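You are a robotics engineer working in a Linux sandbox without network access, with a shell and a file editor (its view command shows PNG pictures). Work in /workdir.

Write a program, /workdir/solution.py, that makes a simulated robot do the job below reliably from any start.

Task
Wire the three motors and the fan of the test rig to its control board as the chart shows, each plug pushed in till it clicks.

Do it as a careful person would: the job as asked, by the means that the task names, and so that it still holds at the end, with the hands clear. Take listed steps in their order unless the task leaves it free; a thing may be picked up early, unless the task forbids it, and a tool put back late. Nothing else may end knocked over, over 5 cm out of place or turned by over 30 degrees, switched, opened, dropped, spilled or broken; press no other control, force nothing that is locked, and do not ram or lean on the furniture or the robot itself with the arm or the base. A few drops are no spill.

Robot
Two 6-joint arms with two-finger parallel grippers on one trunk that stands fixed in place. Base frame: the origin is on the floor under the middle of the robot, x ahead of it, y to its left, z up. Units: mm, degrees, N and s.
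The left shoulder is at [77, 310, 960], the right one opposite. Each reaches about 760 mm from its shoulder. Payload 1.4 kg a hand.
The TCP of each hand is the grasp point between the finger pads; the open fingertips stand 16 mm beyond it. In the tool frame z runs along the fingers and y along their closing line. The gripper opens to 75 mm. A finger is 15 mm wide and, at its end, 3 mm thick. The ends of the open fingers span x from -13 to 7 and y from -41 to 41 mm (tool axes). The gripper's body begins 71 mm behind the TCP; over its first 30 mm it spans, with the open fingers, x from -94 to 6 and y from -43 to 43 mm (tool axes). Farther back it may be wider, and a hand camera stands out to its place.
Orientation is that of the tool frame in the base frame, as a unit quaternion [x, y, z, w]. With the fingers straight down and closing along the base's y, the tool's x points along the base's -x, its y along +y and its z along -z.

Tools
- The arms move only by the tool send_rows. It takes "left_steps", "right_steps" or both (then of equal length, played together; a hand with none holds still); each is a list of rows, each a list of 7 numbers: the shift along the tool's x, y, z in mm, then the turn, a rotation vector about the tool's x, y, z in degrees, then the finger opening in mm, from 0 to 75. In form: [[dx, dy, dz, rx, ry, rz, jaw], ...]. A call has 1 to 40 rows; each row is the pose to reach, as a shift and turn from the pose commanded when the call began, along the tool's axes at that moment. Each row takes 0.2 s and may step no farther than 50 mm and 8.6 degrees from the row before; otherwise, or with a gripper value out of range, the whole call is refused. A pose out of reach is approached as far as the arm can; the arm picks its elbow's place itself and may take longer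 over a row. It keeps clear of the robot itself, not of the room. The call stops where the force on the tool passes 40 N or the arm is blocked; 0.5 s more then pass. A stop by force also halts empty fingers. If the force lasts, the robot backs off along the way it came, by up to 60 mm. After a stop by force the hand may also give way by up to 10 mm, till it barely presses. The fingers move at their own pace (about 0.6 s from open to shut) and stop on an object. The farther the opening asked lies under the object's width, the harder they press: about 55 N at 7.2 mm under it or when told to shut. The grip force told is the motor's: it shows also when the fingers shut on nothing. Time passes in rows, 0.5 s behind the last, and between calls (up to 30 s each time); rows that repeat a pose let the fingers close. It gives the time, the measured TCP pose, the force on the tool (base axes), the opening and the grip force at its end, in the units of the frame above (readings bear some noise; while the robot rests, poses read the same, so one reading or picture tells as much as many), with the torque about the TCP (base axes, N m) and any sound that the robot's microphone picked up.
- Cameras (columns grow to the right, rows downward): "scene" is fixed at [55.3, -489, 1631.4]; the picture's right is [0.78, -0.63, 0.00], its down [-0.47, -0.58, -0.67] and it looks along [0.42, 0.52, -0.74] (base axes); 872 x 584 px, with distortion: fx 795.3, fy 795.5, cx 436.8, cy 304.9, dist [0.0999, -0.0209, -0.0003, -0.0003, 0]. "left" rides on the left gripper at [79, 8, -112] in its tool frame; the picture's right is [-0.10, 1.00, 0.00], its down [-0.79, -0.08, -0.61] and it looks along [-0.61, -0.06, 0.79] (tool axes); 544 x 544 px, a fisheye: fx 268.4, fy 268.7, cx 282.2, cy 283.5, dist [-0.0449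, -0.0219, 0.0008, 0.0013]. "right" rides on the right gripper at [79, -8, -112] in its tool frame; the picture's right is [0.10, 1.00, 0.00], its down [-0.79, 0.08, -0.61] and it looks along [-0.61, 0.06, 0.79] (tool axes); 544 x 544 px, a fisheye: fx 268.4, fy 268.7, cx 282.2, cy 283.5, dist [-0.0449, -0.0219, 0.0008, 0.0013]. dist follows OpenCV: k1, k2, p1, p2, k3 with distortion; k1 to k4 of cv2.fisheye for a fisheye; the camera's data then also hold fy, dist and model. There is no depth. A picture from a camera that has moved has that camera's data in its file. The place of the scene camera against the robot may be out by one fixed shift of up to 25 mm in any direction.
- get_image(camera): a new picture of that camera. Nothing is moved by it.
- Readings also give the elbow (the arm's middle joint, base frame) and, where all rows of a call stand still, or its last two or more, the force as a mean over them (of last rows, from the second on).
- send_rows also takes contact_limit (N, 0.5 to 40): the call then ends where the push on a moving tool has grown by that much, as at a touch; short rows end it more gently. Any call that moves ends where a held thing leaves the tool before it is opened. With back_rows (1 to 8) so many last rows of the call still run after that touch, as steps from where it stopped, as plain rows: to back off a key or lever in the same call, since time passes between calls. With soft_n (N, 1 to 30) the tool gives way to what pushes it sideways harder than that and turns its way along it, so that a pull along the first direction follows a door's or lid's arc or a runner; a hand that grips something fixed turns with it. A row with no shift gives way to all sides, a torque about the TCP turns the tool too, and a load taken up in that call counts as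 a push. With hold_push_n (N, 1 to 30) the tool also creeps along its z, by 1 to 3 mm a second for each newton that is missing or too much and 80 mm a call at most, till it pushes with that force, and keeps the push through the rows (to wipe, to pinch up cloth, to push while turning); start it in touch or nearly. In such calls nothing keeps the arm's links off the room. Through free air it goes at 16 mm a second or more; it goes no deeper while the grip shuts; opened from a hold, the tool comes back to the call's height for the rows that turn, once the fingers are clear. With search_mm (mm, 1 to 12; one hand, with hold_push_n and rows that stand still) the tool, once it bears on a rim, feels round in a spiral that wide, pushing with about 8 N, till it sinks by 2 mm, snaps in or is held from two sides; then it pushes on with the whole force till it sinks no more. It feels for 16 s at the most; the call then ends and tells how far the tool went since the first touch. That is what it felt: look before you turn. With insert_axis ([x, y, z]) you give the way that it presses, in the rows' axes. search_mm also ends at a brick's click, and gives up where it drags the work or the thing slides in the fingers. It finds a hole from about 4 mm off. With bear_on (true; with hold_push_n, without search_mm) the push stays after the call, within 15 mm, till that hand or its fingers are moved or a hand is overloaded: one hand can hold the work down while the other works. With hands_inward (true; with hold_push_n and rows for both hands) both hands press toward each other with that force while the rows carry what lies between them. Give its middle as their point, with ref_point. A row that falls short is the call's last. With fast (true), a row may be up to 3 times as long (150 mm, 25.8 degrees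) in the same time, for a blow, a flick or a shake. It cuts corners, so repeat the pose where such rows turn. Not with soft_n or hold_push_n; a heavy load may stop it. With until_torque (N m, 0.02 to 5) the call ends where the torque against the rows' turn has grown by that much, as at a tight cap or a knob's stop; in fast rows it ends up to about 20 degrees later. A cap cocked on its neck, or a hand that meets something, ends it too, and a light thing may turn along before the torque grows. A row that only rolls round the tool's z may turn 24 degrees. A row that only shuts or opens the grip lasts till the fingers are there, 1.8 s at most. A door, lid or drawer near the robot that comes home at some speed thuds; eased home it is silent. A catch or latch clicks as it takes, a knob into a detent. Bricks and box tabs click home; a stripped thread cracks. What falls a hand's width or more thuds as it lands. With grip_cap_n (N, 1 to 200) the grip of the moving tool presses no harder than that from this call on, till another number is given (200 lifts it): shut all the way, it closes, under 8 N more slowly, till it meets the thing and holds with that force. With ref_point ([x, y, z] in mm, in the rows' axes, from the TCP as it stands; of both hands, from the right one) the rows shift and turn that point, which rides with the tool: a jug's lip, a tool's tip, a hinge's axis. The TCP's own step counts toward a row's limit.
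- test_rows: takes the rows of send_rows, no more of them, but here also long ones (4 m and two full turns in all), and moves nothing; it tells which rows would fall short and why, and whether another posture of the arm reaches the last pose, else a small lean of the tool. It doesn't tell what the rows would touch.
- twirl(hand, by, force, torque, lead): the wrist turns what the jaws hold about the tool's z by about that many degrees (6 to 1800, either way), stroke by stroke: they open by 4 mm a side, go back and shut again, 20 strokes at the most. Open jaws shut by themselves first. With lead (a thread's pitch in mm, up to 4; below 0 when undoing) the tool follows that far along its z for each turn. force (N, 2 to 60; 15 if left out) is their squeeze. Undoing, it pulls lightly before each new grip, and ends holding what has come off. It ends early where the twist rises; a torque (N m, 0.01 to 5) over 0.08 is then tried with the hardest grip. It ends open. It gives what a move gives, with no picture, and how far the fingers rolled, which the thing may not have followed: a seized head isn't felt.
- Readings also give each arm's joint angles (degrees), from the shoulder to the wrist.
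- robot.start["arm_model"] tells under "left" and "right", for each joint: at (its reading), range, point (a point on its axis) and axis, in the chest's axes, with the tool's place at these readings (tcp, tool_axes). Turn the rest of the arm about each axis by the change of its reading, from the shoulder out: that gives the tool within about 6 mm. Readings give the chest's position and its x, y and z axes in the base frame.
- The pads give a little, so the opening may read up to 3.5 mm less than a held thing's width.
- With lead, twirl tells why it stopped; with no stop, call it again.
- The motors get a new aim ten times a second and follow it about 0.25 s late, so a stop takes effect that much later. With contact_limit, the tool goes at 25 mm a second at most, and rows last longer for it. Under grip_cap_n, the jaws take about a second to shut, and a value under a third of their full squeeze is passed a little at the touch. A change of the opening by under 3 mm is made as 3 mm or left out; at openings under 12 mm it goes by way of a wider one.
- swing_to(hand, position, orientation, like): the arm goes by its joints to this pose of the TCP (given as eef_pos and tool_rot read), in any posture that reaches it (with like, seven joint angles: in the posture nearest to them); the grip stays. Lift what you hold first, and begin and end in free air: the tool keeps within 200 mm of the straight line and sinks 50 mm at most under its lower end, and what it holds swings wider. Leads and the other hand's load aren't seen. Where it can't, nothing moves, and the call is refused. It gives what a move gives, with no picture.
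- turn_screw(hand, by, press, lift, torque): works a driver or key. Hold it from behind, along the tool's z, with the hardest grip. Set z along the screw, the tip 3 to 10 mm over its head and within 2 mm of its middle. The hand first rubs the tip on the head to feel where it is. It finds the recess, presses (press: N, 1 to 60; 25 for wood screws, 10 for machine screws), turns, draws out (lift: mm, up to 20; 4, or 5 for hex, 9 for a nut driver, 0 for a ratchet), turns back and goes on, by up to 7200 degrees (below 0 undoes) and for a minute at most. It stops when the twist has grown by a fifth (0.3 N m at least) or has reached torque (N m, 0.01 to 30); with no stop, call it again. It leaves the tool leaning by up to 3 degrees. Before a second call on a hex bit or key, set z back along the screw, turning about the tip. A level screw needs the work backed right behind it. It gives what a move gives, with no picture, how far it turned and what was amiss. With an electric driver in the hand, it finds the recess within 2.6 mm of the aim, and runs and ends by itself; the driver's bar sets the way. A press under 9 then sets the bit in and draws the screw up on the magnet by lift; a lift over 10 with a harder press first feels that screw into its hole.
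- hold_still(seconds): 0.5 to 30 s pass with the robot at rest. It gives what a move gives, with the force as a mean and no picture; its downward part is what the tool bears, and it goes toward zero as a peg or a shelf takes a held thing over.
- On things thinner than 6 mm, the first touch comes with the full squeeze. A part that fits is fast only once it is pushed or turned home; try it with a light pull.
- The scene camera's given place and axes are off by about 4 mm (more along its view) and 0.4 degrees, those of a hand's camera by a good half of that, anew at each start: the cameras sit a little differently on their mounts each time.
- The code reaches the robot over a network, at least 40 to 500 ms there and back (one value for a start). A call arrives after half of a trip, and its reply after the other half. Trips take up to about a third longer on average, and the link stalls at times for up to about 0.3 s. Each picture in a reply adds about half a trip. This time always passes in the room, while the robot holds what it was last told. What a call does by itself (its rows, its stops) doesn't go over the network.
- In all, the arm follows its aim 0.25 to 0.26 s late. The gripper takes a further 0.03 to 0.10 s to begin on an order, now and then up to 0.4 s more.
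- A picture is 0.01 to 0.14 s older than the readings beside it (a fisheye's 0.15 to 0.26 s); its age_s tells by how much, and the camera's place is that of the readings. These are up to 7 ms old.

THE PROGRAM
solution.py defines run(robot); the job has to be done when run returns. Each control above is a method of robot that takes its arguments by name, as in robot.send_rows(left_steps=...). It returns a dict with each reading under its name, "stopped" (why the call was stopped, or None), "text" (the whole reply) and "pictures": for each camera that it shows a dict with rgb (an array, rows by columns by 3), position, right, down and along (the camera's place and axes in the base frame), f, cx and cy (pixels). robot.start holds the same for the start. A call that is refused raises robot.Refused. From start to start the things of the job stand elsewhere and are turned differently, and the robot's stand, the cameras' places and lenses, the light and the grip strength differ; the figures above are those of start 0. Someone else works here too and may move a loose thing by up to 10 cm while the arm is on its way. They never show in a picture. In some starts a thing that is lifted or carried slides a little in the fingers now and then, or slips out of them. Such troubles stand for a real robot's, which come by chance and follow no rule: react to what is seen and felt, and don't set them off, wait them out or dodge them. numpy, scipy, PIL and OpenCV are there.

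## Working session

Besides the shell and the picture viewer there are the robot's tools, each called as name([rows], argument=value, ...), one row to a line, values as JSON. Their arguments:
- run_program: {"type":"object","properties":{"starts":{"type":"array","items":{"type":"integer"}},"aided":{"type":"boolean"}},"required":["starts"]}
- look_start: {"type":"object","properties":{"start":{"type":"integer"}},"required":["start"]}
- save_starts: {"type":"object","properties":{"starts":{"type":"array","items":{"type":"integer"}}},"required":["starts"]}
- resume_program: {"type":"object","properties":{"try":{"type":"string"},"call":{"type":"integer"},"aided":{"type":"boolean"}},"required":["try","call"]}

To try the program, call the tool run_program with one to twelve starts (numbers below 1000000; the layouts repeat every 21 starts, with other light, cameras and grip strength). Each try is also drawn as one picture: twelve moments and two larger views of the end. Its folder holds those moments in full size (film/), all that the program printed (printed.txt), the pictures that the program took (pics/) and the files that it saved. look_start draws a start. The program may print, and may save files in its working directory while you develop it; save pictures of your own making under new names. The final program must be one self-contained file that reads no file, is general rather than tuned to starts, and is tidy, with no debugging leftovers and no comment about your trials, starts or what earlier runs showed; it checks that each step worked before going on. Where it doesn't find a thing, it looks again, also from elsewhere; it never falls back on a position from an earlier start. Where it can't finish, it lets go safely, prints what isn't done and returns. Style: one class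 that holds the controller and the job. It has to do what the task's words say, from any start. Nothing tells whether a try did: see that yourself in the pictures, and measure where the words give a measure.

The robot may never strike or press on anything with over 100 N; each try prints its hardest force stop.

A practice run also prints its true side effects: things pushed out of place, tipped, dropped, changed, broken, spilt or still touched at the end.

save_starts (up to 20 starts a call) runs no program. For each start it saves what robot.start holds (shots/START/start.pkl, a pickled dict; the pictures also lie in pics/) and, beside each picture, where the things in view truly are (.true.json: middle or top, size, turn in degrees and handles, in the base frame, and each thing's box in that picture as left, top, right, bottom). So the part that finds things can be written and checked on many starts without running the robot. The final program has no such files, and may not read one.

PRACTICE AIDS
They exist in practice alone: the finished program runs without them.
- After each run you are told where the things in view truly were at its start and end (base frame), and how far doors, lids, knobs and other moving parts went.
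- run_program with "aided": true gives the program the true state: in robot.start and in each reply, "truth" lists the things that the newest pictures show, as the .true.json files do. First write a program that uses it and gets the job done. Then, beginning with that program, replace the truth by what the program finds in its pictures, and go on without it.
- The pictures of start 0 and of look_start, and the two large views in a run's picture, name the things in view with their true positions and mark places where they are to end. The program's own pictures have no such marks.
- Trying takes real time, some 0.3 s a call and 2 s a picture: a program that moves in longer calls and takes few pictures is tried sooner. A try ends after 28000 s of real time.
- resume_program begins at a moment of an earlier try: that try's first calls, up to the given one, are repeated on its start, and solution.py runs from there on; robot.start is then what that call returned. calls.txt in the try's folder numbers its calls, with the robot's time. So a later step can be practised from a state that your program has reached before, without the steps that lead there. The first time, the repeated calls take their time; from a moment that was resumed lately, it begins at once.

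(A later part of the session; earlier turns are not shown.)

```bash
cd /workdir && cat job.py
```

```text
class Wiring:
    """The controller of both arms and the job that they do.

    A step that doesn't work out raises RuntimeError. The hands are then freed and that plug is begun anew.
    """

    def __init__(self, robot):
        self.robot = robot
        self.reply = robot.start
        self.model = rig_model()
        self.rig = frame((SEARCH_X, 0, PLATE_HEIGHT))  # till the rig is seen, this only says where to look for it
        self.aim = {hand: self.reading(hand) for hand in HANDS}  # the poses last commanded
        self.jaw = {hand: self.gap(hand) for hand in HANDS}  # the openings last commanded
        self.mount = {hand: inverse(self.aim[hand]) @ self.camera(robot.start["pictures"][hand]) for hand in HANDS}
        self.calibrated = set()
        self.sightings = {hand: [] for hand in HANDS}  # pairs of a hand's reading and its true pose
        self.offset = {hand: np.zeros(3) for hand in HANDS}  # how far its reading is off
        self.twist = {hand: np.eye(4) for hand in HANDS}  # and how that is turned
        self.working = None  # the hand that is over the rig
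        self.held = None  # the pose of the plug in that hand
        self.grip = None  # how that hand was meant to hold it
        self.taken_from = None  # where that plug lay
        self.target = None  # the socket that is being wired
        self.clicked = False  # whether a click was heard since its plug was last taken
        self.latched = set()  # the sockets whose plug has clicked in
        self.plugged = []  # the sockets that were seen with their plug home
        self.rig_slides = False

    # Readings and moves

    def reading(self, hand):
        """The hand's pose in the base frame, as its motors tell it."""
        turn = Rotation.from_quat(self.reply[hand + "_tool_rot"]).as_rotvec(degrees=True)
        return frame(self.reply[hand + "_eef_pos"], turn)

    def gap(self, hand):
        return self.reply[hand + "_finger_gap"]

    def pose(self, hand):
        """The hand's true pose in the rig's frame: its reading, put right by the last look."""
        return frame(self.offset[hand]) @ inverse(self.rig) @ self.reading(hand) @ self.twist[hand]

    def as_read(self, hand, pose):
        """What the motors would tell at this true pose in the rig's frame."""
        return self.rig @ frame(-self.offset[hand]) @ pose @ inverse(self.twist[hand])

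    def follow(self, hand, path):
        """Commands these poses in the base frame, a row for each. Tells whether nothing stopped the hand."""
        ways = [inverse(self.aim[hand]) @ pose for pose in path]
        rows = [[*map(float, way[:3, 3]), *map(float, turn_of(way)), float(self.jaw[hand])] for way in ways]
        self.reply = self.robot.send_rows(**{hand + "_steps": rows})
        self.aim[hand] = path[-1]
        if self.reply["stopped"]:
            self.aim = {name: self.reading(name) for name in HANDS}
        self.listen(self.reply)
        return not self.reply["stopped"]

    def listen(self, reply):
        if any(sound in str(reply.get("heard")) for sound in ("snap", "click")):
            self.clicked = True
            self.latched.add(self.target)

    def glide(self, hand, goal, pace=30, rest=1):
        """Takes the command straight to a pose in the base frame, at `pace` mm a row, and rests there."""
        start = self.aim[hand]
        way = inverse(start) @ goal
        count = int(np.ceil(max(np.linalg.norm(way[:3, 3]) / pace, np.linalg.norm(turn_of(way)) / 6, 1e-6)))
        parts = np.linspace(0, 1, min(count, 40 - rest) + 1)[1:]
        self.follow(hand, [start @ frame(part * way[:3, 3], part * turn_of(way)) for part in parts] + [goal] * rest)

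    def send(self, hand, goal, **options):
        """Moves the hand to a pose in the base frame. The way counts from where it has really got to."""
        self.aim[hand] = self.reading(hand)
        self.glide(hand, goal, **options)

    def move(self, hand, goal, **options):
        """Moves the hand to a true pose in the rig's frame."""
        self.send(hand, self.as_read(hand, goal), **options)

    def shift(self, hand, way, **options):
        self.move(hand, frame(way) @ self.pose(hand), **options)

    def set_jaw(self, hand, opening):
        self.jaw[hand] = opening
        self.glide(hand, self.aim[hand], rest=2)

    def spring(self, hand, point, axes):
        """A function that gives the command at which the soft joints press with a force, from where the hand is.

        The force acts at this point of the tool and is told in these axes (tool frame).
        """
        model, angles = self.robot.start["arm_model"][hand], np.array(self.reply[hand + "_joint angles"])
        tool, jacobian = arm_at(model, angles)
        chest = self.aim[hand] @ inverse(tool)

        def command(force):
            force = axes[:3, :3] @ force
            torques = jacobian.T @ np.r_[tool[:3, :3] @ force, tool[:3, :3] @ np.cross(point, force) / 1000]
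            return chest @ arm_at(model, angles + np.degrees(torques / JOINT_STIFFNESS))[0]
        return command

    def relax(self, hand):
        """Takes the command of a hand that presses back to where the hand is."""
        for _ in range(2):
            if np.linalg.norm((self.aim[hand] - self.reading(hand))[:3, 3]) > 2.5:
                self.glide(hand, self.reading(hand), pace=12, rest=0)

    def rise(self, hand, height):
        """Takes the hand up to this height over the plate, if it is lower."""
        if self.pose(hand)[2, 3] < height - 10:
            self.shift(hand, (0, 0, height - self.pose(hand)[2, 3]), rest=0)

    def park(self, hand):
        self.rise(hand, 130)
        self.jaw[hand] = 75
        self.send(hand, frame((300, HANDS[hand] * 280, 960), (0, -10, 0)) @ FINGERS_DOWN)

    def choose_hand(self, y):
        """The hand for work at this place along the rig. The other one gets out of its way."""
        side = apply(self.rig, (60, y, 0))[1]
        hand = self.working if self.working and abs(side) < 15 else "left" if side > 0 else "right"
        if self.working not in (None, hand):
            self.park(self.working)
        self.working = hand
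        return hand

    # Seeing the rig

    @staticmethod
    def camera(picture):
        axes = np.array([picture["right"], picture["down"], picture["along"]], float).T
        return frame(picture["position"], Rotation.from_matrix(axes).as_rotvec(degrees=True))

    def picture(self, hand):
        reply = self.robot.get_image(camera=hand)
        self.listen(reply)
        return reply["pictures"][hand]

    def calibrate(self, hand, picture):
        """Finds by the fingers' outlines where the camera sits on the hand."""
        mount = self.mount[hand]
        state, share = fit(picture, finger_model(self.gap(hand)), lambda x: inverse(mount @ frame(x[:3], x[3:])),
                           (1.5, 1.5, 2.5, .15, .15, .15), (10, 6, 4, 2, 2), free_mask(picture, [], 2))
        self.note('calib', hand, state, round(share, 2))  #DEV
        if share > .5:
            self.mount[hand] = mount @ frame(state[:3], state[3:])
            self.calibrated.add(hand)

    def hand_parts(self, hand):
        """The convex parts of both hands and of the held plug, in the axes of this hand's camera."""
        to_camera = inverse(self.pose(hand) @ self.mount[hand])
        parts = [apply(to_camera @ self.pose(name), solid) for name in HANDS for solid in hand_solids(self.gap(name))]
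        if self.held is not None:
            plug = to_camera @ self.pose(self.working) @ self.held
            parts.append(apply(plug, corners_of((-32, -9, -7), (NOSE, 9, 7))))
        return parts

    def seated_boxes(self):
        return [apply(socket_at(name), [(-32, -10, -8), (1, 10, 8)]) for name in self.plugged]

    def match_rig(self, hand, picture, mask, guess, spread, radii):
        """Fits the hand's true pose from a guess. Gives the pose and the share of edges that match."""
        state, share = fit(picture, self.model, lambda x: inverse(guess @ frame(x[:3], x[3:]) @ self.mount[hand]),
                           np.repeat(spread, 3), radii, mask, rig_blocks() + self.seated_boxes())
        return guess @ frame(state[:3], state[3:]), share

    def turned_to_rig(self, hand, picture, mask, guess):
        """The guess, with the camera turned so that the rig's edges suit the picture best."""
        seen = inverse(guess @ self.mount[hand])
        part = pick(in_sight(self.model, picture, seen, mask, rig_blocks()), slice(None, None, 3))
        turns = np.mgrid[-9:10, -9:10, -6:7:2].reshape(3, -1).T
        poses = np.tile(np.eye(4), (len(turns), 1, 1))
        poses[:, :3, :3] = Rotation.from_rotvec(turns, degrees=True).as_matrix()
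        poses = poses @ seen
        return inverse(self.mount[hand] @ poses[scores(picture, part, poses, mask, 2).argmax()])

    def shifted_to_rig(self, hand, picture, mask):
        """Guesses of the hand's pose for the likeliest places of the rig on the table."""
        guesses = []
        shifts = np.mgrid[-200:201:10, -400:401:10, 0:1].reshape(3, -1).T
        for yaw in range(-24, 25, 6):
            rig = frame((SEARCH_X, self.reading(hand)[1, 3] / 2, PLATE_HEIGHT), (0, 0, yaw))
            seen = inverse(self.reading(hand) @ self.mount[hand]) @ rig
            part = pick(in_sight(self.model, picture, seen, np.ones_like(mask)), slice(None, None, 4))
            poses = np.tile(seen, (len(shifts), 1, 1))
            poses[:, :3, 3] += shifts @ seen[:3, :3].T
            score = scores(picture, part, poses, mask, 4)
            guesses.append((score.max(), inverse(self.mount[hand] @ poses[score.argmax()])))
        return [guess for _, guess in sorted(guesses, key=lambda pair: -pair[0])[:3]]

    def look(self, hand):
        """Takes a picture and finds the hand's true pose in it, seeking ever more widely. Gives the view."""
        picture = self.picture(hand)
        if hand not in self.calibrated and self.gap(hand) > 70:
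            self.calibrate(hand, picture)
        mask = free_mask(picture, self.hand_parts(hand), 4)
        guess, known = self.pose(hand), any(self.sightings.values())
        pose, share = guess, 0
        if self.sightings[hand]:
            pose, share = self.match_rig(hand, picture, mask, guess, (4, 2), (8, 5, 3, 2, 2))
        for wide in ([False] if known else []) + [True]:
            if share < .7:
                for start in self.shifted_to_rig(hand, picture, mask) if wide else [guess]:
                    start = self.turned_to_rig(hand, picture, mask, start)
                    trial = self.match_rig(hand, picture, mask, start, (25, 6), (12, 12, 8, 8, 5, 3, 2, 2))
                    pose, share = max((pose, share), trial, key=lambda pair: pair[1])
        self.share = share  #DEV
        if share < .55:
            raise RuntimeError("the rig isn't in sight")
        self.note_sighting(hand, pose)
        return dict(picture=picture, colours=without_shade(picture), seen=inverse(pose @ self.mount[hand]),
                    mask=free_mask(picture, self.hand_parts(hand), 2))

    def note_sighting(self, hand, pose):
        """Renews the rig's place in the base frame and what the hand's readings are off by."""
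        reading = self.reading(hand)
        if self.sightings[hand] and np.linalg.norm((pose - self.pose(hand))[:3, 3]) > 25:
            self.sightings = {name: [] for name in HANDS}
        self.sightings[hand].append((reading, pose))
        pairs = [pair for pairs in self.sightings.values() for pair in pairs]
        read, true = (np.array([complex(*pair[k][:2, 3]) for pair in pairs]) for k in (0, 1))
        by_axes = np.mean([np.exp(1j * np.radians(heading(a @ inverse(b)))) for a, b in pairs])
        turn = np.mean((read - read.mean()) * (true - true.mean()).conj()) + 20 ** 2 * by_axes
        middle = read.mean() - true.mean() * turn / abs(turn)
        self.rig = frame((middle.real, middle.imag, PLATE_HEIGHT), (0, 0, np.angle(turn, deg=True)))
        for name in HANDS:
            if self.sightings[name]:
                reading, pose = self.sightings[name][-1]
                reading = inverse(self.rig) @ reading
                self.offset[name] = (pose - reading)[:3, 3]
                self.twist[name] = frame(turn=turn_of(inverse(reading) @ pose))

    # Seeing the plugs

    def from_above(self, view, height):
        """A 1 mm grid over the plate and round it: its points, their pixels and which of them the view shows.

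        Also gives the picture's hue, saturation and brightness, measured against the plate's colour.
        """
        grid = np.mgrid[-230:78, -450:451, 0:1].squeeze().transpose(1, 2, 0) + (0, 0, height)
        points = apply(view["seen"], grid)
        pixels = project(view["picture"], points)
        seated = [apply(view["seen"], corners_of(*box)) for box in self.seated_boxes()]
        shown = (sample(view["mask"] * free_mask(view["picture"], seated, 2), pixels) > .5) & (points[..., 2] > 0)
        plate = shown & (abs(grid[..., 1]) < 320) & (grid[..., 0] > -135)
        image = view["picture"]["rgb"].astype(np.float32)
        grey = np.median(sample(image, pixels[plate]) if plate.any() else image.reshape(-1, 3), 0)
        return grid, pixels, shown, cv2.split(cv2.cvtColor(image / np.maximum(grey, 1), cv2.COLOR_RGB2HSV))

    def bare_spots(self, view, room):
        """The points of the plate round which the view shows so much free room."""
        grid, pixels, shown, (_, fullness, value) = self.from_above(view, 0)
        bare = shown & (sample(fullness, pixels) < .2) & (sample(value, pixels) > .5)
        return grid[cv2.distanceTransform(bare.astype(np.uint8), cv2.DIST_L2, 3) > room]

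    def lying_plugs(self, view, colour):
        """The poses of this colour's loose plugs in a view, in the rig's frame, from left to right."""
        grid, pixels, shown, hsv = self.from_above(view, plug_size(colour)[2])
        paint = paint_in(hsv, colour)
        bodies = cv2.morphologyEx((shown & (sample(paint, pixels) > .5)).astype(np.uint8), cv2.MORPH_OPEN,
                                  cv2.getStructuringElement(cv2.MORPH_ELLIPSE, (11, 11)))
        _, _, stats, centres = cv2.connectedComponentsWithStats(bodies)
        plugs = []
        for (column, row), area in zip(centres[1:], stats[1:, cv2.CC_STAT_AREA]):
            if 150 < area < 1500:
                guess = self.rough_plug(view, colour, grid[round(row), round(column)], paint, hsv[2])
                plug, share = self.match_plug(view, colour, guess)
                self.note('blob', colour, area, six(plug)[[0, 1, 5]], round(share, 2))  #DEV
                if share > .4:
                    plugs.append(plug)
        return sorted(plugs, key=lambda plug: -plug[1, 3])

    def raised_plug(self, colour, plug):
        """Finds a plug that may lie on something by looks from two sides. Gives a level pose round its middle."""
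        middle = np.array([-plug_size(colour)[0] / 2, 0, 0])
        x, y, height = apply(plug, middle)
< truncated lines 279-427 >
... the plug off it."""
        lag = (self.aim[hand] - self.reading(hand))[:3, 3]
        if np.linalg.norm(self.reply[hand + "_contact_force"]) > 5 and np.linalg.norm(lag) > 10:
            beside = min((self.taken_from[1, 3] - SOCKET_Y[name] for name in self.plugged), key=abs, default=1)
            self.note('CAUGHT', lag, self.reply[hand + "_contact_force"], round(beside))  #DEV
            self.shift(hand, (0, 0, (self.taken_from @ self.grip - self.pose(hand))[2, 3]), pace=8)
            self.set_jaw(hand, 26)
            self.shift(hand, (0, np.copysign(25, beside), 0), pace=5)
            self.note('SWEPT', six(self.pose(hand))[:3], self.reply[hand + "_contact_force"])  #DEV
            self.let_go(hand)
            raise RuntimeError("the fingers have caught another lead")

    def lift(self, hand, colour):
        self.shift(hand, (0, 0, 38), rest=0)
        self.check_held(hand, colour)
        self.check_free(hand)

    def let_go(self, hand):
        self.relax(hand)
        self.set_jaw(hand, 26)
        self.held = None
        self.shift(hand, (-10, 0, 50))

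    def put_down(self, hand, colour):
        """Lays the held plug on a bare spot near to where it came from, turned toward the sockets."""
        low, high = (-60, -290, 0), (15, 290, 0)
        middle = np.clip(apply(self.taken_from, (-10, 0, 0)), low, high)
        self.rise(hand, 75)
        with suppress(RuntimeError):
            spots = self.bare_spots(self.look(hand), 21)
            spots = spots[((spots >= low) & (spots <= high)).all(1) & (np.linalg.norm(spots - middle, axis=1) < 80)]
            for name in self.plugged:
                spots = spots[abs(spots[:, 1] - SOCKET_Y[name]) > 33]  # clear of the lead that hangs from it
            if len(spots):
                middle = spots[np.linalg.norm(spots - middle, axis=1).argmin()]
            self.note('lay', len(spots), six(self.taken_from)[[0, 1, 5]], middle)  #DEV
        yaw = heading(self.taken_from)
        spot = lying_at(colour, *middle[:2], yaw - np.clip(yaw, -75, 75)) @ frame((10, 0, 0))
        for above, pace in ((45, 15), (2, 6)):
            self.move(hand, frame((0, 0, above)) @ spot @ self.grip, pace=pace)
        self.let_go(hand)

    def lay_straight(self, colour, plug):
        """Takes up a plug that points elsewhere or lies on something, and lays it on the bare plate."""
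        plug = self.raised_plug(colour, plug)
        hand = self.choose_hand(plug[1, 3])
        if not self.reach_for(hand, colour, plug, watch=False):
            raise RuntimeError("the fingers don't get round the plug")
        self.grasp(hand, colour)
        self.lift(hand, colour)
        self.put_down(hand, colour)

    # Pushing plugs in

    def tip(self, hand, socket):
        """Where the held plug's tip is, from the middle of the socket's mouth."""
        return apply(inverse(socket_at(socket)) @ self.pose(hand) @ self.held, (NOSE, 0, 0))

    def in_line(self, hand, socket, way=(0, 0, 0)):
        """The hand's pose that has the held plug parallel to its socket, with its tip moved by so much."""
        return frame(self.tip(hand, socket) + way) @ socket_at(socket, -NOSE) @ inverse(self.held)

    def rock(self, hand, command):
        """Goes to this command and rocks the held plug up and down about its tip, which keeps it from wedging."""
        tip = self.held @ frame((NOSE, 0, 0))
        tilts = 3 * np.sin(np.pi / 6 * np.r_[1:13, 12, 12])
        return self.follow(hand, [command @ tip @ frame(turn=(0, tilt, 0)) @ inverse(tip) for tilt in tilts])

    def carry(self, hand, colour, socket):
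        """Lifts the plug over the other leads and takes it in front of the socket."""
        self.lift(hand, colour)
        self.move(hand, frame((0, -10 * HANDS[hand], 21)) @ socket_at(socket, -48) @ inverse(self.held))
        self.check_free(hand)
        self.check_held(hand, colour, self.look(hand))

    def line_up(self, hand, colour, socket, aside):
        """Brings the plug's tip to the socket's mouth. It comes at a slant, which takes up the arm's play."""
        def wanted(away):
            return np.array([-away, aside[0] - .3 * HANDS[hand] * away, aside[1]])

        miss = np.zeros(3)
        for away in (26, 16, 8, 3):
            if away > 10:
                goal = frame(wanted(away)) @ socket_at(socket, -NOSE) @ inverse(self.held)
                self.move(hand, goal, pace=10 if away > 20 else 2)
            else:
                self.shift(hand, wanted(away) + .4 * miss - self.tip(hand, socket), pace=1.5)
            view = self.look(hand)
            self.check_held(hand, colour, view)
            miss = self.tip(hand, socket) - wanted(away)
            self.note('near', away, miss, six(self.pose(hand) @ self.held)[3:], self.reply[hand + '_contact_force'])  #DEV
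            if np.linalg.norm(miss) > 12:
                raise RuntimeError("the plug doesn't get to the socket")
        self.shift(hand, wanted(0) + .4 * miss - self.tip(hand, socket), pace=1.5, rest=0)

    def enter(self, hand):
        """Eases the plug's tip into a socket with a growing push that circles a little. Gives the hand's spring."""
        command = self.spring(hand, apply(self.held, (NOSE, 0, 0)), self.held)
        forces = np.interp(range(1, 19), (0, 6, 12, 18), (0, 4, 6, 10))
        circling = [min(2.5, force / 2) * np.exp(1j * np.pi * k / 3) for k, force in enumerate(forces, 1)]
        self.follow(hand, [command((force, side.real, side.imag - force / 8)) for force, side in zip(forces, circling)]
                    + [command((10, 0, -1.25))])
        return command

    def is_entered(self, hand, colour, socket):
        """Whether a look shows the held plug's tip inside the socket."""
        self.check_held(hand, colour)
        self.look(hand)
        tip = self.tip(hand, socket)
        self.note('tip', tip, six(self.pose(hand) @ self.held)[3:], self.reply[hand + '_contact_force'], self.clicked)  #DEV
        return self.clicked or tip[0] > .3 and np.hypot(*tip[1:]) < 3.5

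    def press_home(self, hand, command, most, level, braced):
        """Pushes ever harder, up to `most`, till the plug clicks.

        Beyond the force `level` it bears down, to keep the loose rig in its place; it ends if that slides even so.
        A hard push also bears down to spare the wrist.
        """
        start = self.reading(hand)[:3, 3]
        for force in range(12, most + 1, 2):
            if self.clicked:
                break
            down = max(force / 8, (force - level) * 1.45, (force - 20) * 1.9)
            going = self.rock(hand, command((force, 0, -down)))
            advance = np.linalg.norm(self.reading(hand)[:3, 3] - start)
            self.note('push', force, round(advance, 1), self.reply.get(hand + '_mean force'), self.clicked)  #DEV
            if not braced and not self.clicked and advance > 2.5 + force / 4:
                self.rig_slides = True
                break
            if not going or np.linalg.norm(self.reply[hand + "_contact_force"]) > 33:
                break
        self.note('result', hand, most, force - 2 * (self.clicked and force < most), self.clicked)  #DEV
        self.forces.append('%d%s' % (force - 2 * (self.clicked and force < most), 'b' * (most > 30) + '!' * (not self.clicked)))  #DEV
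        self.relax(hand)

    def pull_out(self, hand, socket):
        """Draws the held plug away from a socket, too gently to drag the rig. Tells whether it has come free."""
        for pulls_left in (2, 1, 0):
            with suppress(RuntimeError):
                self.look(hand)
            self.note('PULL', pulls_left, self.tip(hand, socket), self.reply[hand + '_contact_force'])  #DEV
            if np.linalg.norm(self.tip(hand, socket)) > 14:
                return True
            if pulls_left:
                self.move(hand, self.in_line(hand, socket, (-18, 0, -2)), pace=4, rest=0)
                self.rock(hand, self.aim[hand])
                self.note('pulled', self.reply[hand + '_contact_force'])  #DEV
                self.relax(hand)
        return False

    def brace(self, hand, y):
        """Holds the rig down with this hand's fingertips, on a bare spot beside this place."""
        shoulder = apply(inverse(self.rig), (60, HANDS[hand] * 300, 0))

        def over(spot, height):
            turn = np.degrees(np.arctan2(*(spot - shoulder)[1::-1]))
            return frame((*spot[:2], height), (0, 0, turn)) @ frame(turn=(0, -25, 0)) @ FINGERS_DOWN @ frame(-FINGERTIP)

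        def best(points):
            beside = HANDS[hand] * (points[:, 1] - y)
            usable = (beside > 150) & (np.linalg.norm((points - shoulder)[:, :2], axis=1) < 530)
            usable &= (abs(points[:, :2] - (-40, 0)) < (75, 315)).all(1) & (apply(self.rig, points)[:, 0] > 300)
            if not usable.any():
                raise RuntimeError("there is no room to hold the rig")
            return points[usable][(beside + abs(points[:, 0] + 50) / 4)[usable].argmin()]

        self.jaw[hand] = 0
        self.move(hand, over(best(np.mgrid[-110:40:10, -310:311:10, 0:1].reshape(3, -1).T), 110))
        spot = best(self.bare_spots(self.look(hand), 14))
        self.move(hand, over(spot, 20))
        self.look(hand)
        self.note('brace', spot, six(self.pose(hand) @ inverse(over(spot, 0)) @ frame(spot)))  #DEV
        if np.linalg.norm((self.pose(hand) - over(spot, 20))[:3, 3]) > 12:
            raise RuntimeError("the second hand doesn't get to the rig")
        self.move(hand, over(spot, -2), pace=5)
        command = self.spring(hand, FINGERTIP, inverse(self.pose(hand)))
        self.follow(hand, [command(part * np.array([-6, 0, -28])) for part in np.linspace(0, 1, 9)])
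        self.note('braced', self.reply[hand + '_contact_force'])  #DEV

    def press_braced(self, hand, socket):
        """Sets the plug straight in its socket and presses it home while the other hand holds the rig."""
        other = next(name for name in HANDS if name != hand)
        try:
            self.brace(other, SOCKET_Y[socket])
            self.look(hand)
            self.move(hand, self.in_line(hand, socket), pace=1, rest=2)
            self.press_home(hand, self.enter(hand), 32, 32, braced=True)
        except RuntimeError:
            self.rig_slides = False  # the rig can't be held there, so the next try is with one hand
            raise
        finally:
            self.relax(hand)
            self.relax(other)
            self.park(other)

    def insert(self, hand, colour, socket, in_mouth):
        """Gets the held plug into its socket till it clicks, if need be with the other hand holding the rig."""
        for aside in ((0, 0), (0, 2), (0, -2), (2, 0), (-2, 0)):
            if not in_mouth:
                self.line_up(hand, colour, socket, aside)
            command = self.enter(hand)
            if self.is_entered(hand, colour, socket):
                break
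            self.note('MISS', self.tip(hand, socket))  #DEV
            self.relax(hand)
            in_mouth = False
        else:
            raise RuntimeError("the plug doesn't go into the socket")
        if not self.rig_slides:
            round_plug = colour == "yellow"  # it tilts in the fingers if it is borne down on
            self.press_home(hand, command, 22, 22 if round_plug else 16 - abs(SOCKET_Y[socket]) / 50, braced=False)
        self.relax(hand)
        if self.is_entered(hand, colour, socket) and not self.clicked:
            self.press_braced(hand, socket)
        if not self.clicked:
            raise RuntimeError("the plug doesn't click")

    # The job

    def is_home(self, colour, socket):
        """Whether this plug has clicked and a look from above, or else one from aside, shows it still home."""
        if socket not in self.latched:
            return False
        for x, aside in ((35, 0), (10, -30 * np.sign(SOCKET_Y[socket]))):
            with suppress(RuntimeError):
                plug = self.plug_in_socket(self.survey(x, SOCKET_Y[socket] + aside, 110, 15), colour, socket)
                if plug is not None and plug[0, 3] > FACE_X - GAP_HOME:
                    return True
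        return False

    def connect(self, colour, socket):
        """Finds the plug for this socket, pushes it in and lets go of it. Tells whether it is home."""
        self.target, self.clicked = socket, False
        plug = self.find_plug(colour, socket)
        in_mouth = not lies(plug)
        if not in_mouth:
            self.latched.discard(socket)
        elif self.is_home(colour, socket):
            return True
        hand = self.choose_hand((plug[1, 3] + SOCKET_Y[socket]) / 2)
        if abs(heading(plug)) >= ASKEW or not self.reach_for(hand, colour, plug, watch=not in_mouth):
            if not in_mouth:
                self.lay_straight(colour, plug)
            return False
        self.grasp(hand, colour)
        if not in_mouth:
            self.carry(hand, colour, socket)
        self.insert(hand, colour, socket, in_mouth)
        self.let_go(hand)
        return self.is_home(colour, socket)

    def recover(self, colour, socket):
        """Frees the working hand. A plug that it holds is laid down, unless it sticks in the socket."""
        hand = self.working
        self.relax(hand)
        if self.held is not None and self.gap(hand) > 2 and not self.clicked and self.pull_out(hand, socket):
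            self.put_down(hand, colour)
        if self.held is not None:
            self.let_go(hand)
        self.rise(hand, 90)

    def wire(self, colour, socket):
        """Goes on with one plug till it is in its socket, or has failed too often."""
        for _ in range(8):
            try:
                self.colour = colour  #DEV
                if self.connect(colour, socket):
                    self.plugged.append(socket)
                    return
            except (RuntimeError, self.robot.Refused) as trouble:
                print(f"{socket}: {trouble}")
                self.note('trouble', socket, trouble)  #DEV
                self.recover(colour, socket)

    def run(self):
        """Wires socket after socket, then looks at them all and does again what isn't home."""
        for hand in HANDS:
            self.park(hand)
        for hand in HANDS:
            with suppress(RuntimeError):
                self.look(hand)
        colours = {socket: colour for colour, sockets in CHART.items() for socket in sockets}
        for _ in range(3):
            for socket, colour in colours.items():
                if socket not in self.plugged:
                    self.wire(colour, socket)
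            self.plugged = [name for name in reversed(SOCKET_Y) if self.is_home(colours[name], name)]
            if len(self.plugged) == len(colours):
                break
        else:
            print("Not plugged in:", ", ".join(socket for socket in colours if socket not in self.plugged))
        print(*self.forces)  #DEV
        self.park(self.working)


def run(robot):
    Wiring(robot).run()
```

```bash
cd /workdir && sed -n 272,432p job.py
```

```text
                    plugs.append(plug)
        return sorted(plugs, key=lambda plug: -plug[1, 3])

    def raised_plug(self, colour, plug):
        """Finds a plug that may lie on something by looks from two sides. Gives a level pose round its middle."""
        middle = np.array([-plug_size(colour)[0] / 2, 0, 0])
        x, y, height = apply(plug, middle)
        across, through, way = np.zeros((3, 3)), np.zeros(3), np.zeros(3)
        for aside in (-70, 70):
            view = self.survey(min(x + 20, 40), y + aside, 85, 15)
            near = [seen for seen in self.lying_plugs(view, colour) if np.linalg.norm((seen - plug)[:3, 3]) < 35]
            if not near:
                raise RuntimeError("the plug is no longer where it was")
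            eye = inverse(view["seen"])[:3, 3]
            ray = unit(apply(near[0], middle) - eye)
            off_ray = np.eye(3) - np.outer(ray, ray)
            across, through, way = across + off_ray, through + off_ray @ eye, way + near[0][:3, 0]
        x, y, z = np.linalg.solve(across, through)
        self.note('RAISED', six(plug)[[0, 1, 5]], np.r_[x, y, z, np.degrees(np.arctan2(way[1], way[0]))])  #DEV
        return frame((x, y, np.clip(z, height, 35)), (0, 0, np.degrees(np.arctan2(way[1], way[0])))) @ frame(-middle)

    @staticmethod
    def rough_plug(view, colour, middle, paint, value):
        """The pose near this middle where body, light nose, dark sleeve and cable suit the picture best."""
        length = plug_size(colour)[0]
        poses = np.array([lying_at(colour, middle[0] + x, middle[1] + y, yaw) @ frame((length / 2, 0, 0))
                          for x in range(-6, 7, 2) for y in range(-4, 5, 2) for yaw in range(0, 360, 8)])
        to_camera = view["seen"] @ poses

        def mean_of(image, xs, ys, zs):
            points = np.array(np.meshgrid(xs, ys, zs)).reshape(3, -1).T
            points = points @ to_camera[:, :3, :3].transpose(0, 2, 1) + to_camera[:, None, :3, 3]
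            return sample(image, project(view["picture"], points)).mean(1)

        dark, light = (1 - paint) * np.clip(2 - 3 * value, 0, 1), (1 - paint) * np.clip(5 * value - 5.1, 0, 1)
        side = 4 if colour == "yellow" else 7
        score = 2 * mean_of(paint, np.linspace(1.5 - length, -1.5, 4), (-side, side), (-3.5, 3.5))
        score += mean_of(dark, -length - np.array([3.5, 5, 6.5]), 0, 1.5)
        score += mean_of(dark if colour == "yellow" else paint, -length - np.array([11, 14, 17]), 0, 0) / 2
        if colour != "yellow":
            score += mean_of(light, (5.5, 7.5), (-4, 0, 4), 3)
        return poses[score.argmax()]

    @staticmethod
    def match_plug(view, colour, guess, spread=(3, 3, .1, .2, .2, 5), radii=(6, 4, 3, 2, 2)):
        """Fits a plug from a guess, by default one that lies. Gives its pose and the share of edges that match."""
        def moved(x):
            return guess @ frame((-12, 0, 0)) @ frame(x[:3], x[3:]) @ frame((12, 0, 0))

        state, share = fit(view["colours"], plug_model(colour), lambda x: view["seen"] @ moved(x),
                           spread, radii, view["mask"])
        return moved(state), share

    def plug_in_socket(self, view, colour, socket):
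        """The pose of the plug that is in this socket, home or not. None if the view shows none."""
        view = dict(view, colours=view["picture"])  # only brightness tells a plug from its mirror image in the board
        fits = [self.match_plug(view, colour, socket_at(socket, depth), (4, .7, .3, .5, 1, 1.5), (5, 3, 2, 2))
                for depth in (-2, -6, -10)]
        plug, share = max(fits, key=lambda pair: pair[1])
        body = project(view["picture"], apply(view["seen"] @ plug, corners_of((-20, -3, -3), (-6, 3, 3))))
        painted = sample(paint_in(self.from_above(view, 0)[3], colour), body).mean()
        self.note('socket', socket, round(painted, 2), round(plug[0, 3] - FACE_X, 1), round(share, 2))  #DEV
        return plug if share > .45 and painted > .3 else None

    def slide_in_fingers(self, hand, colour, view):
        """How much higher the held plug's rear face shows than it should. None if it doesn't show."""
        model = plug_model(colour)
        model = pick(model, model["at"][:, 0] < 1 - plug_size(colour)[0])
        seen, mask = inverse(self.mount[hand]) @ self.held, free_mask(view["picture"], [], 2)
        rises = np.arange(-10, 10.1, .5)
        poses = np.array([seen @ frame((0, 0, rise)) for rise in rises])
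        best = scores(view["colours"], in_sight(model, view["picture"], seen, mask), poses, mask, 1).argmax()
        state, share = fit(view["colours"], model, lambda x: poses[best] @ frame(x[:3], x[3:]),
                           (.05, 1, 2, .3, .05, .05), (3, 2, 2), mask)
        self.note('held', self.gap(hand), '%.1f %.1f' % (state[1], rises[best] + state[2]), round(share, 2))  #DEV
        return rises[best] + state[2] if share > .3 else None

    def check_held(self, hand, colour, view=None):
        """Makes sure that the plug is still in the fingers and, by a view, that it hasn't slid."""
        if self.gap(hand) < plug_size(colour)[1] - 3:
            raise RuntimeError("the plug has slipped out of the fingers")
        slide = self.slide_in_fingers(hand, colour, view) if view else 0
        if slide is None or abs(slide) > 1.1:
            raise RuntimeError("the plug has slid in the fingers")

    # Taking and laying down plugs

    def survey(self, x, y, height, lean):
        """Looks at the rig from above this place. Gives the view."""
        hand = self.choose_hand(y)
        self.rise(hand, 70)
        self.jaw[hand] = 75
        self.move(hand, frame((x, y, height), (0, -lean, 0)) @ FINGERS_DOWN, rest=2)
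        return self.look(hand)

    def find_plug(self, colour, socket):
        """Looks over the plate, from ever more places, till it shows the plug for this socket. Gives its pose."""
        open_sockets = [name for name in CHART[colour] if name not in self.plugged]
        middle = np.mean([SOCKET_Y[name] for name in open_sockets])
        single = None
        for x, lean in ((0, 25), (-40, 5)):
            for y in np.clip(middle + np.array([0, 120, -120]), -260, 260):
                try:
                    view = self.survey(x, y, 150, lean)
                except RuntimeError:
                    continue
                plug = self.plug_in_socket(view, colour, socket)
                if plug is not None:
                    return plug
                plugs = self.lying_plugs(view, colour)
                if len(plugs) == len(open_sockets):
                    return plugs[open_sockets.index(socket)]
                if single is None and plugs:
                    single = min(plugs, key=lambda plug: abs(plug[1, 3] - SOCKET_Y[socket]))
            if single is not None:
                return single
        raise RuntimeError(f"no loose {colour} plug is in sight")

    def reach_for(self, hand, colour, plug, watch):
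        """Brings the open fingers down round a plug. Tells whether they got there.

        With `watch` it keeps an eye on the plug, and gives up unless that lies flat where it was.
        """
        self.rise(hand, 90)
        self.jaw[hand], self.grip, self.taken_from = 26, grip_for(colour, heading(plug)), plug
        for above in (60, 28, 12, 0, 0, 0):
            self.move(hand, frame((0, 0, above)) @ self.taken_from @ self.grip, pace=30 if above > 50 else 8)
            view = self.look(hand)
            if watch:
                found, share = self.match_plug(view, colour, self.taken_from)
                self.note('down', above, round(share, 2), 'plug', six(found)[[0, 1, 5]], 'err', six(inverse(frame((0, 0, above)) @ found) @ self.pose(hand) @ inverse(self.grip)))  #DEV
                if share < .5 or np.linalg.norm((found - self.taken_from)[:3, 3]) > 6:
                    return False
                self.taken_from = found
            miss = inverse(self.taken_from) @ self.pose(hand) @ inverse(self.grip)
            if above == 0 and (abs(miss[:3, 3]) < (3, 3, 2)).all() and np.linalg.norm(turn_of(miss)) < 4:
                return True
        return not watch and np.linalg.norm(miss[:3, 3]) < 7

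    def grasp(self, hand, colour):
        """Shuts the fingers on the plug that they have reached for, and finds how it sits in them."""
        length, width, _ = plug_size(colour)
        self.set_jaw(hand, 0)
        self.held = inverse(self.grip)
        if abs(self.gap(hand) - width) > 1.5:
            raise RuntimeError("the fingers didn't shut on the plug's sides")
        view = self.look(hand)
        self.held[[0, 2], 3] = (inverse(self.pose(hand)) @ self.taken_from)[[0, 2], 3]
        self.note('shut', self.gap(hand), self.reply[hand + '_grip_force'], six(self.grip @ self.held))  #DEV
        slide = self.slide_in_fingers(hand, colour, view)
        if slide is not None and -2.5 < slide < 4:
            tail = slide if slide > 1.4 else 0  # the cable held the plug's rear end off the plate
            self.held = self.held @ frame((0, 0, slide - tail), (0, np.degrees(tail / length), 0))

    def check_free(self, hand):
        """Makes sure that no wired lead holds the fingers back. If one does, they open and sweep the plug off it."""
        lag = (self.aim[hand] - self.reading(hand))[:3, 3]
        if np.linalg.norm(self.reply[hand + "_contact_force"]) > 5 and np.linalg.norm(lag) > 10:
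            beside = min((self.taken_from[1, 3] - SOCKET_Y[name] for name in self.plugged), key=abs, default=1)
            self.note('CAUGHT', lag, self.reply[hand + "_contact_force"], round(beside))  #DEV
            self.shift(hand, (0, 0, (self.taken_from @ self.grip - self.pose(hand))[2, 3]), pace=8)
```

```bash
cd /workdir && cat core.py
```

```text
"""Wires the three motors and the fan of the test rig to its control board.

The arms' readings are several degrees off, so every step is steered by the hand cameras: an edge
model of the rig gives the hand's true pose, and an edge model of the plug gives the plug's.

Frames (mm, 4x4 matrices). Rig: origin in the middle of the plate's top, x toward the sockets,
y to the left, z up. Plug: origin in the middle of its body's front face, x along its nose.
"""
from contextlib import suppress

import cv2
import numpy as np
from scipy.ndimage import correlate1d
from scipy.spatial.transform import Rotation

HANDS = {"left": 1, "right": -1}

# The chart: each lead with its sockets, from left to right.
CHART = {"red": ["motor X", "board X"], "green": ["motor Y", "board Y"],
         "blue": ["board Z", "motor Z"], "yellow": ["board FAN"]}

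# The rig's dimensions.
PLATE_HEIGHT = 754.0
PLATE = (143, 329, 4)  # half its depth, half its width, its thickness
FACE_X, SOCKET_Z = 83.5, 20.7
SOCKET_Y = {"motor Y": 244.9, "motor X": 149.9, "board X": 63.1, "board Y": 21.0,
            "board Z": -21.0, "board FAN": -63.0, "motor Z": -149.9}
BOARD_LETTERS = [  # strokes of X, Y, Z and FAN on the board's face: y, z to y, z
    (67.8, 46.8, 58.1, 33.6), (58.5, 46.7, 68.3, 33.4), (25.5, 46.8, 21.1, 38.9), (16.6, 46.9, 21, 39),
    (21, 39, 21, 33.2), (-15.8, 45.6, -26, 45.6), (-25.1, 45.4, -16, 34.5), (-15.5, 34.6, -26.5, 34.5),
    (-47.7, 46, -47.7, 33.8), (-47, 45.2, -55.5, 45.3), (-48, 39.6, -55, 39.5), (-60.7, 46.1, -57, 33.7),
    (-62.1, 46.1, -65.9, 33.9), (-70, 46, -70.1, 34), (-78.3, 46, -78, 34), (-70.9, 45.8, -77.7, 34.1)]
PLUG_Z = 22.1  # the height of a plug's axis in its socket
NOSE = 10.8  # how far a plug's nose stands out of its body
ASKEW = 60  # a plug that points farther away from the sockets than this is turned first (degrees)
GAP_HOME = 6.5  # a plug that has clicked in shows less gap than this between its body and the socket's face

# How much of red, green and blue shows each material against its surroundings.
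TINT = {"light": np.array([1, 1, 1]) / 3, "dark": np.array([-1, -1, -1]) / 3,
        "orange": np.array([.8, 0, -.8]), "grey": np.array([-.8, 0, .8]),
        "red": np.array([.6, -1, .4]), "green": np.array([-.5, 1, -.5]),
        "blue": np.array([-.7, 0, .7]), "yellow": np.array([.4, .4, -.8])}
# Each plug's hue, how far that may be off, and its least saturation.
PAINT = {"red": (0, 13, .45), "green": (125, 35, .27), "blue": (217, 22, .38), "yellow": (47, 10, .5)}

SEARCH_X = 420  # the middle of the arms' reach, round which the rig is sought
JOINT_STIFFNESS = np.array([80, 80, 80, 80, 10, 10, 10.0])  # N m / rad
FINGERS_DOWN = np.diag([-1.0, 1, -1, 1])
FINGERTIP = np.array([5.0, 0, 16])


def frame(shift=(0, 0, 0), turn=(0, 0, 0)):
    """The pose with this origin and this rotation vector (degrees)."""
    pose = np.eye(4)
    pose[:3, :3] = Rotation.from_rotvec(turn, degrees=True).as_matrix()
    pose[:3, 3] = shift
    return pose


def turn_of(pose):
    return Rotation.from_matrix(pose[:3, :3]).as_rotvec(degrees=True)


def heading(pose):
    return np.degrees(np.arctan2(pose[1, 0], pose[0, 0]))


def inverse(pose):
    return np.linalg.inv(pose)


def apply(pose, points):
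    return np.asarray(points, float) @ pose[:3, :3].T + pose[:3, 3]


def unit(vectors):
    return vectors / (np.linalg.norm(vectors, axis=-1, keepdims=True) + 1e-12)


def arm_at(model, angles):
    """The tool's pose in the chest's frame at these joint angles, and its Jacobian (m, rad)."""
    moved, axes = np.eye(4), []
    for at, point, axis, angle in zip(model["at"], np.array(model["point"]), np.array(model["axis"]), angles):
        axes.append((apply(moved, point), moved[:3, :3] @ axis))
        moved = moved @ frame(point, axis * (angle - at)) @ frame(-point)
    tool = moved @ frame(model["tcp"], Rotation.from_matrix(np.transpose(model["tool_axes"])).as_rotvec(degrees=True))
    return tool, np.array([np.r_[np.cross(axis, tool[:3, 3] - point) / 1000, axis] for point, axis in axes]).T


def project(picture, points):
    """Pixels of points that are given in the axes of a fisheye camera."""
    off = np.hypot(points[..., 0], points[..., 1]) + 1e-9
    angle = np.arctan2(off, points[..., 2])
    scale = angle * np.polyval([*picture["dist"][3::-1], 1], angle ** 2) / off
    return points[..., :2] * scale[..., None] * [picture["f"], picture["fy"]] + [picture["cx"], picture["cy"]]


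def sample(image, pixels):
    """The image's values at an array of pixel places; zero outside it."""
    flat = pixels.reshape(-1, 2).astype(np.float32)
    rows = np.pad(flat, ((0, 1024 - len(flat) % 1024), (0, 0))).reshape(-1, 1024, 2)
    values = cv2.remap(image, rows, None, cv2.INTER_LINEAR).reshape(-1, *image.shape[2:])
    return values[:len(flat)].reshape(*pixels.shape[:-1], *image.shape[2:])


def edge(start, end, out, tint, face, other=None, line=False, pitch=1.5, trim=1.2):
    """Points along one edge of a model. It shows where just one of its two faces is seen.

    The tint lies on the side opposite to `out`, or, with `line`, on the edge itself.
    """
    start, end, face = (np.array(a, float) for a in (start, end, face))
    length = np.linalg.norm(end - start)
    trim = min(trim, length / 3)
    count = max(1, round((length - 2 * trim) / pitch))
    along = (end - start) / length
    steps = trim + (length - 2 * trim) * (np.arange(count) + .5) / count
    shared = dict(along=along, out=out, tint=TINT[tint], face=face, other=-face if other is None else other,
                  line=line, flat=other is None, span=min(pitch, length))
    points = {key: np.repeat(np.array([value], float), count, 0) for key, value in shared.items()}
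    return {"at": start + steps[:, None] * along, **points}


def join(models):
    return {key: np.concatenate([model[key] for model in models]) for key in models[0]}


def pick(model, chosen):
    return {key: values[chosen] for key, values in model.items()}


def ring(corners, normal, tint, **options):
    """The rim of a flat convex patch."""
    corners = np.array(corners, float)
    return join([edge(a, b, (a + b) / 2 - corners.mean(0), tint, normal, **options)
                 for a, b in zip(corners, np.roll(corners, -1, 0))])


def prism(outline, back, front, tint, **options):
    """The edges of a body with a regular or rectangular outline (y, z) that runs along x."""
    corners = np.c_[np.zeros(len(outline)), outline]
    following = np.roll(corners, -1, 0)
    faces = unit((corners + following) / 2 - corners.mean(0))
    x = np.array([1.0, 0, 0])
    edges = []
    for a, b, face, before in zip(corners, following, faces, np.roll(faces, 1, 0)):
        edges.append(edge(a + back * x, a + front * x, face + before, tint, face, before, **options))
        for end, cap in ((back, -x), (front, x)):
            edges.append(edge(a + end * x, b + end * x, face + cap, tint, face, cap, **options))
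    return join(edges)


def rectangle(a, b, half_a, half_b):
    return np.array([a, b]) + np.array([(-1, -1), (1, -1), (1, 1), (-1, 1)]) * [half_a, half_b]


def circle(a, b, radius, corners):
    angles = 2 * np.pi * (np.arange(corners) + .5) / corners
    return np.array([a, b]) + radius * np.c_[np.cos(angles), np.sin(angles)]


def corners_of(low, high):
    return np.array(np.meshgrid(*zip(low, high)), float).reshape(3, -1).T


def rig_model():
    """The edges of the plate, the labels, the motors' socket blocks and the control board."""
    up, front = np.array([0, 0, 1.0]), np.array([-1.0, 0, 0])

    def on_face(outline):
        return np.c_[np.full(len(outline), FACE_X), outline]

    def label(y, half):
        return ring(np.c_[rectangle(70.4, y, 6.6, half), np.zeros(4)], up, "light")

    board = prism(rectangle(0, 25.2, 88.9, 24.8), FACE_X, FACE_X + 60, "dark")
    parts = [pick(board, (board["at"][:, 0] == FACE_X) & (board["at"][:, 2] < 49) | (board["at"][:, 2] < .5)),
             label(-248.4, 13.8), edge((-142, -328, 0), (-142, 329, 0), front, "grey", up, pitch=6)]
    for y in (329, -328):
        side = np.array([0, np.sign(y), 0])
        parts.append(edge((-142, y, 0), (140, y, 0), side, "grey", up, side, pitch=6))
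    for name, y in SOCKET_Y.items():
        if name.startswith("motor"):
            block = prism(rectangle(y, 22.65, 18.45, 22.65), FACE_X, FACE_X + 13.1, "orange")
            parts += [pick(block, (block["at"][:, 0] == FACE_X) | (block["at"][:, 2] > 45)), label(y, 25.2),
                      ring(on_face(rectangle(y, SOCKET_Z, 7.3, 4.4)), front, "grey")]
        else:
            outline = circle(y, SOCKET_Z, 3.7, 8) if name == "board FAN" else rectangle(y, SOCKET_Z, 6.9, 3.9)
            parts.append(ring(on_face(outline), front, "light", line=True))
    for y0, z0, y1, z1 in BOARD_LETTERS:
        parts.append(edge((FACE_X, y0, z0), (FACE_X, y1, z1), (0, z1 - z0, y0 - y1), "light", front, line=True))
    return join(parts)


def rig_blocks():
    """The boxes (low corner, high corner) that hide parts of the rig behind them."""
    motors = [y for name, y in SOCKET_Y.items() if name.startswith("motor")]
    return [((FACE_X, -88.5, .6), (FACE_X + 60, 88.5, 50))] + \
        [((FACE_X, y - 18, .2), (FACE_X + 13, y + 18, 45)) for y in motors] + \
        [((FACE_X + 15, y - 21, 0), (FACE_X + 57, y + 21, 43)) for y in motors]


def socket_at(name, depth=0.0):
    """The pose of a plug that is in line with this socket, with its body so far from the socket's face."""
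    return frame((FACE_X + depth, SOCKET_Y[name], PLUG_Z))


def plug_size(colour):
    """The length of a plug's body, its width and the height of its axis when it lies."""
    return (26.3, 12.3, 7.1) if colour == "yellow" else (24.0, 16.0, 6.2)


def lying_at(colour, x, y, yaw=0.0):
    """The pose of a plug that lies at this place, on the plate or beside it."""
    ground = 0 if abs(x) < PLATE[0] and abs(y) < PLATE[1] else -PLATE[2]
    return frame((x, y, ground + plug_size(colour)[2]), (0, 0, yaw))


def lies(plug):
    """Whether a plug in this pose lies loose, rather than sticking in a socket."""
    return plug[2, 3] < PLUG_Z - 6


def grip_for(colour, yaw):
    """The hand's pose in a plug's frame that takes it by its sides.

    It leans, to keep clear of the sockets. A plug that has to be turned first is taken from straight above.
    """
    x, turn = (-20, (0, -35, 0)) if abs(yaw) < ASKEW else (-12, (0, 0, 180 * (abs(yaw) > 130)))
    return frame((x, 0, 18 - plug_size(colour)[2]), turn) @ FINGERS_DOWN


def plug_model(colour):
    """The outline of a plug's body, and the upper rim of the dark sleeve in which its cable leaves it."""
    length = plug_size(colour)[0]
    section, radius = (circle(0, 0, 6.65, 24), 3.7) if colour == "yellow" else (rectangle(0, 0, 8.2, 5.3), 3.2)
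    body = prism(section, -length, 0, colour, pitch=1)
    sleeve = ring(np.c_[np.full(12, -length), circle(0, 0, radius, 12)], (-1, 0, 0), colour, pitch=1, trim=.2)
    x, y, _ = body["at"].T
    return join([pick(body, (x > .1 - length) | (abs(y) > 4.2)),
                 pick(dict(sleeve, out=-sleeve["out"]), sleeve["at"][:, 2] > 0)])


def without_shade(picture):
    """The picture with its brightness evened out, so that only the colours tell things apart."""
    image = cv2.GaussianBlur(picture["rgb"].astype(np.float32), (0, 0), .5)
    return dict(picture, rgb=110 * image / (image.mean(2, keepdims=True) + 25))


def paint_in(hsv, colour):
    """One where a picture's hue, saturation and brightness are those of this colour's plugs, else zero."""
    (hue, fullness, value), (middle, width, least) = hsv, PAINT[colour]
    return np.float32((abs((hue - middle + 180) % 360 - 180) < width) & (fullness > least) & (value > .2))


def finger_model(gap):
    """The fingers' outlines in the tool frame, as the hand's camera sees them."""
    inner = [((5, 0, 15.1), (-6, 0, 15.1)), ((-4.9, 0, 16), (-16.2, 0, 3.5)), ((-16.8, 0, 3.5), (-43.3, 0, -38))]
    outer = [((5, 2.7, 15), (6, 6.6, -12)), ((6.5, 8.3, -18), (10, 16.7, -48))]
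    return join([edge(*((np.array(ends) + (0, gap / 2, 0)) * (1, side, 1)), (0, side * way, 0), "dark", (1, 0, 0))
                 for side in (1, -1) for way, edges in ((-1, inner), (1, outer)) for ends in edges])


def hand_solids(gap):
    """Convex parts that enclose the fingers and the gripper's body, in the tool frame."""
    finger = np.array([(6, 0, 16), (-6, 0, 16), (6, 3, 16), (-6, 3, 16), (-18, 0, 3), (-60, 0, -62),
                       (13, 0, -66), (11, 18, -50), (13, 20, -68), (-60, 20, -66)]) + (0, gap / 2, 0)
    return [finger, finger * (1, -1, 1), corners_of((-90, -45, -85), (10, 45, -66)),
            corners_of((-75, -30, -200), (-15, 30, -85))]


def free_mask(picture, solids, margin):
    """One where the picture shows the scene past these convex solids (camera axes), else zero."""
    mask = np.zeros(picture["rgb"].shape[:2], np.uint8)
    cv2.circle(mask, (round(picture["cx"]), round(picture["cy"])), round(1.02 * picture["f"]), 1, -1)
    for solid in solids:
        if (solid[:, 2] > 0).all():
            cv2.fillConvexPoly(mask, cv2.convexHull(project(picture, solid).round().astype(np.int32)), 0)
    return cv2.erode(mask, np.ones((2 * margin + 1,) * 2, np.uint8)).astype(np.float32)


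def in_sight(model, picture, pose, mask, blocks=()):
    """The model's points that the camera sees, with their pixels, edge directions and weights."""
    sight = inverse(pose)[:3, 3] - model["at"]
    facing, other = ((unit(sight) * model[key]).sum(1) for key in ("face", "other"))
    points = apply(pose, model["at"])
    seen = (facing * other < 0) & ((facing > .15) | (model["flat"] == 0)) & (points[:, 2] > 20)
    seen &= sample(mask, project(picture, points)) > .99
    for low, high in blocks:
        reach = (np.array([low, high])[:, None] - model["at"]) / (sight + 1e-9)
        enter, leave = reach.min(0).max(1), reach.max(0).min(1)
        seen &= (leave < enter + .002) | (leave < .002)
    part = pick(model, seen)
    pixel, ahead, beside = (project(picture, apply(pose, part["at"] + .1 * unit(step)))
                            for step in (np.zeros(3), part["along"], part["out"]))
    tangent = unit(ahead - pixel)
    normal = tangent[:, ::-1] * (-1, 1)
    normal *= np.sign(((beside - pixel) * normal).sum(1))[:, None]
    weight = np.minimum(1, np.linalg.norm(ahead - pixel, axis=1) * 10 * part["span"] / 3)
    return dict(part, pixel=pixel, tangent=tangent, normal=normal, weight=weight)


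def trace(image, part, radius):
    """Seeks each point's edge across its line. Gives the pixels found and how clear they are (0 to 1)."""
    offsets = np.arange(-radius - 2.5, radius + 2.6, .5)
    across = part["pixel"][:, None] + offsets[:, None] * part["normal"][:, None]
    colours = sum(sample(image, across + k * part["tangent"][:, None]) for k in (-1, 0, 1)) / 3
    profile = np.einsum("ndc,nc->nd", colours, part["tint"])
    x = np.arange(-5, 6) / 2
    step, ridge = -x * np.exp(-x * x / 1.62), (1 - x * x / 1.96) * np.exp(-x * x / 3.92)
    answers = [correlate1d(profile, k / k[k > 0].sum(), 1) for k in (step, ridge - ridge.mean())]
    answer, offsets = np.where(part["line"][:, None] > 0, answers[1], answers[0])[:, 4:-4], offsets[5:-5]
    before, middle, after = answer[:, :-2], answer[:, 1:-1], answer[:, 2:]
    peaks = np.where((middle > before) & (middle >= after), middle * np.exp(-.7 * (offsets / radius) ** 2), 0)
    best = np.arange(len(peaks)), peaks.argmax(1)
    bend = np.minimum(before[best] - 2 * middle[best] + after[best], -1e-6)
    found = peaks[best] > 0
    offset = np.where(found, offsets[best[1]] + .25 * (before[best] - after[best]) / bend, 0)
    return part["pixel"] + offset[:, None] * part["normal"], found * np.clip((middle[best] - 2) / 10, 0, 1)


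def fit(picture, model, place, spread, radii, mask, blocks=()):
    """Fits a model to a picture. `place` gives the model's pose in the camera's axes for six numbers,
    which are expected to lie within `spread` of zero.

    Gives these numbers and the share of the edges in sight that match.
    """
    image = picture["rgb"].astype(np.float32)
    prior = np.diag(1 / np.array(spread, float) ** 2)
    state, share = np.zeros(6), 0.0
    for radius in radii:
        part = in_sight(model, picture, place(state), mask, blocks)
        if part["weight"].sum() < 6:
            return state, 0.0
        found, clear = trace(image, part, radius)
        scale = max(radius / 5, .45)

        def misses(x):
            return ((found - project(picture, apply(place(x), part["at"]))) * part["normal"]).sum(1)

        miss = misses(state)
        slope = np.stack([(miss - misses(state + step)) * 1e3 for step in np.eye(6) * 1e-3], 1)
        for _ in range(3):
            weight = clear * part["weight"] / (1 + (miss / scale) ** 2) / (2 * scale) ** 2
            information = slope.T @ (slope * weight[:, None]) + prior
            state = state + np.linalg.solve(information, slope.T @ (weight * miss) - prior @ state)
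            miss = misses(state)
        share = np.average((clear > .1) & (abs(miss) < 1), weights=part["weight"])
    return state, share


def scores(picture, part, poses, mask, blur):
    """How well the edges in `part` would suit the picture at each of these poses."""
    image = cv2.GaussianBlur(picture["rgb"].astype(np.float32), (0, 0), blur)
    pixels = project(picture, part["at"] @ poses[:, :3, :3].transpose(0, 2, 1) + poses[:, None, :3, 3])
    step = 1.5 * blur * part["normal"]
    contrast = np.einsum("hnc,nc->hn", sample(image, pixels - step) - sample(image, pixels + step), part["tint"])
    return (np.clip(contrast, -10, 20) * sample(mask, pixels)) @ (part["weight"] * (part["line"] == 0))
```

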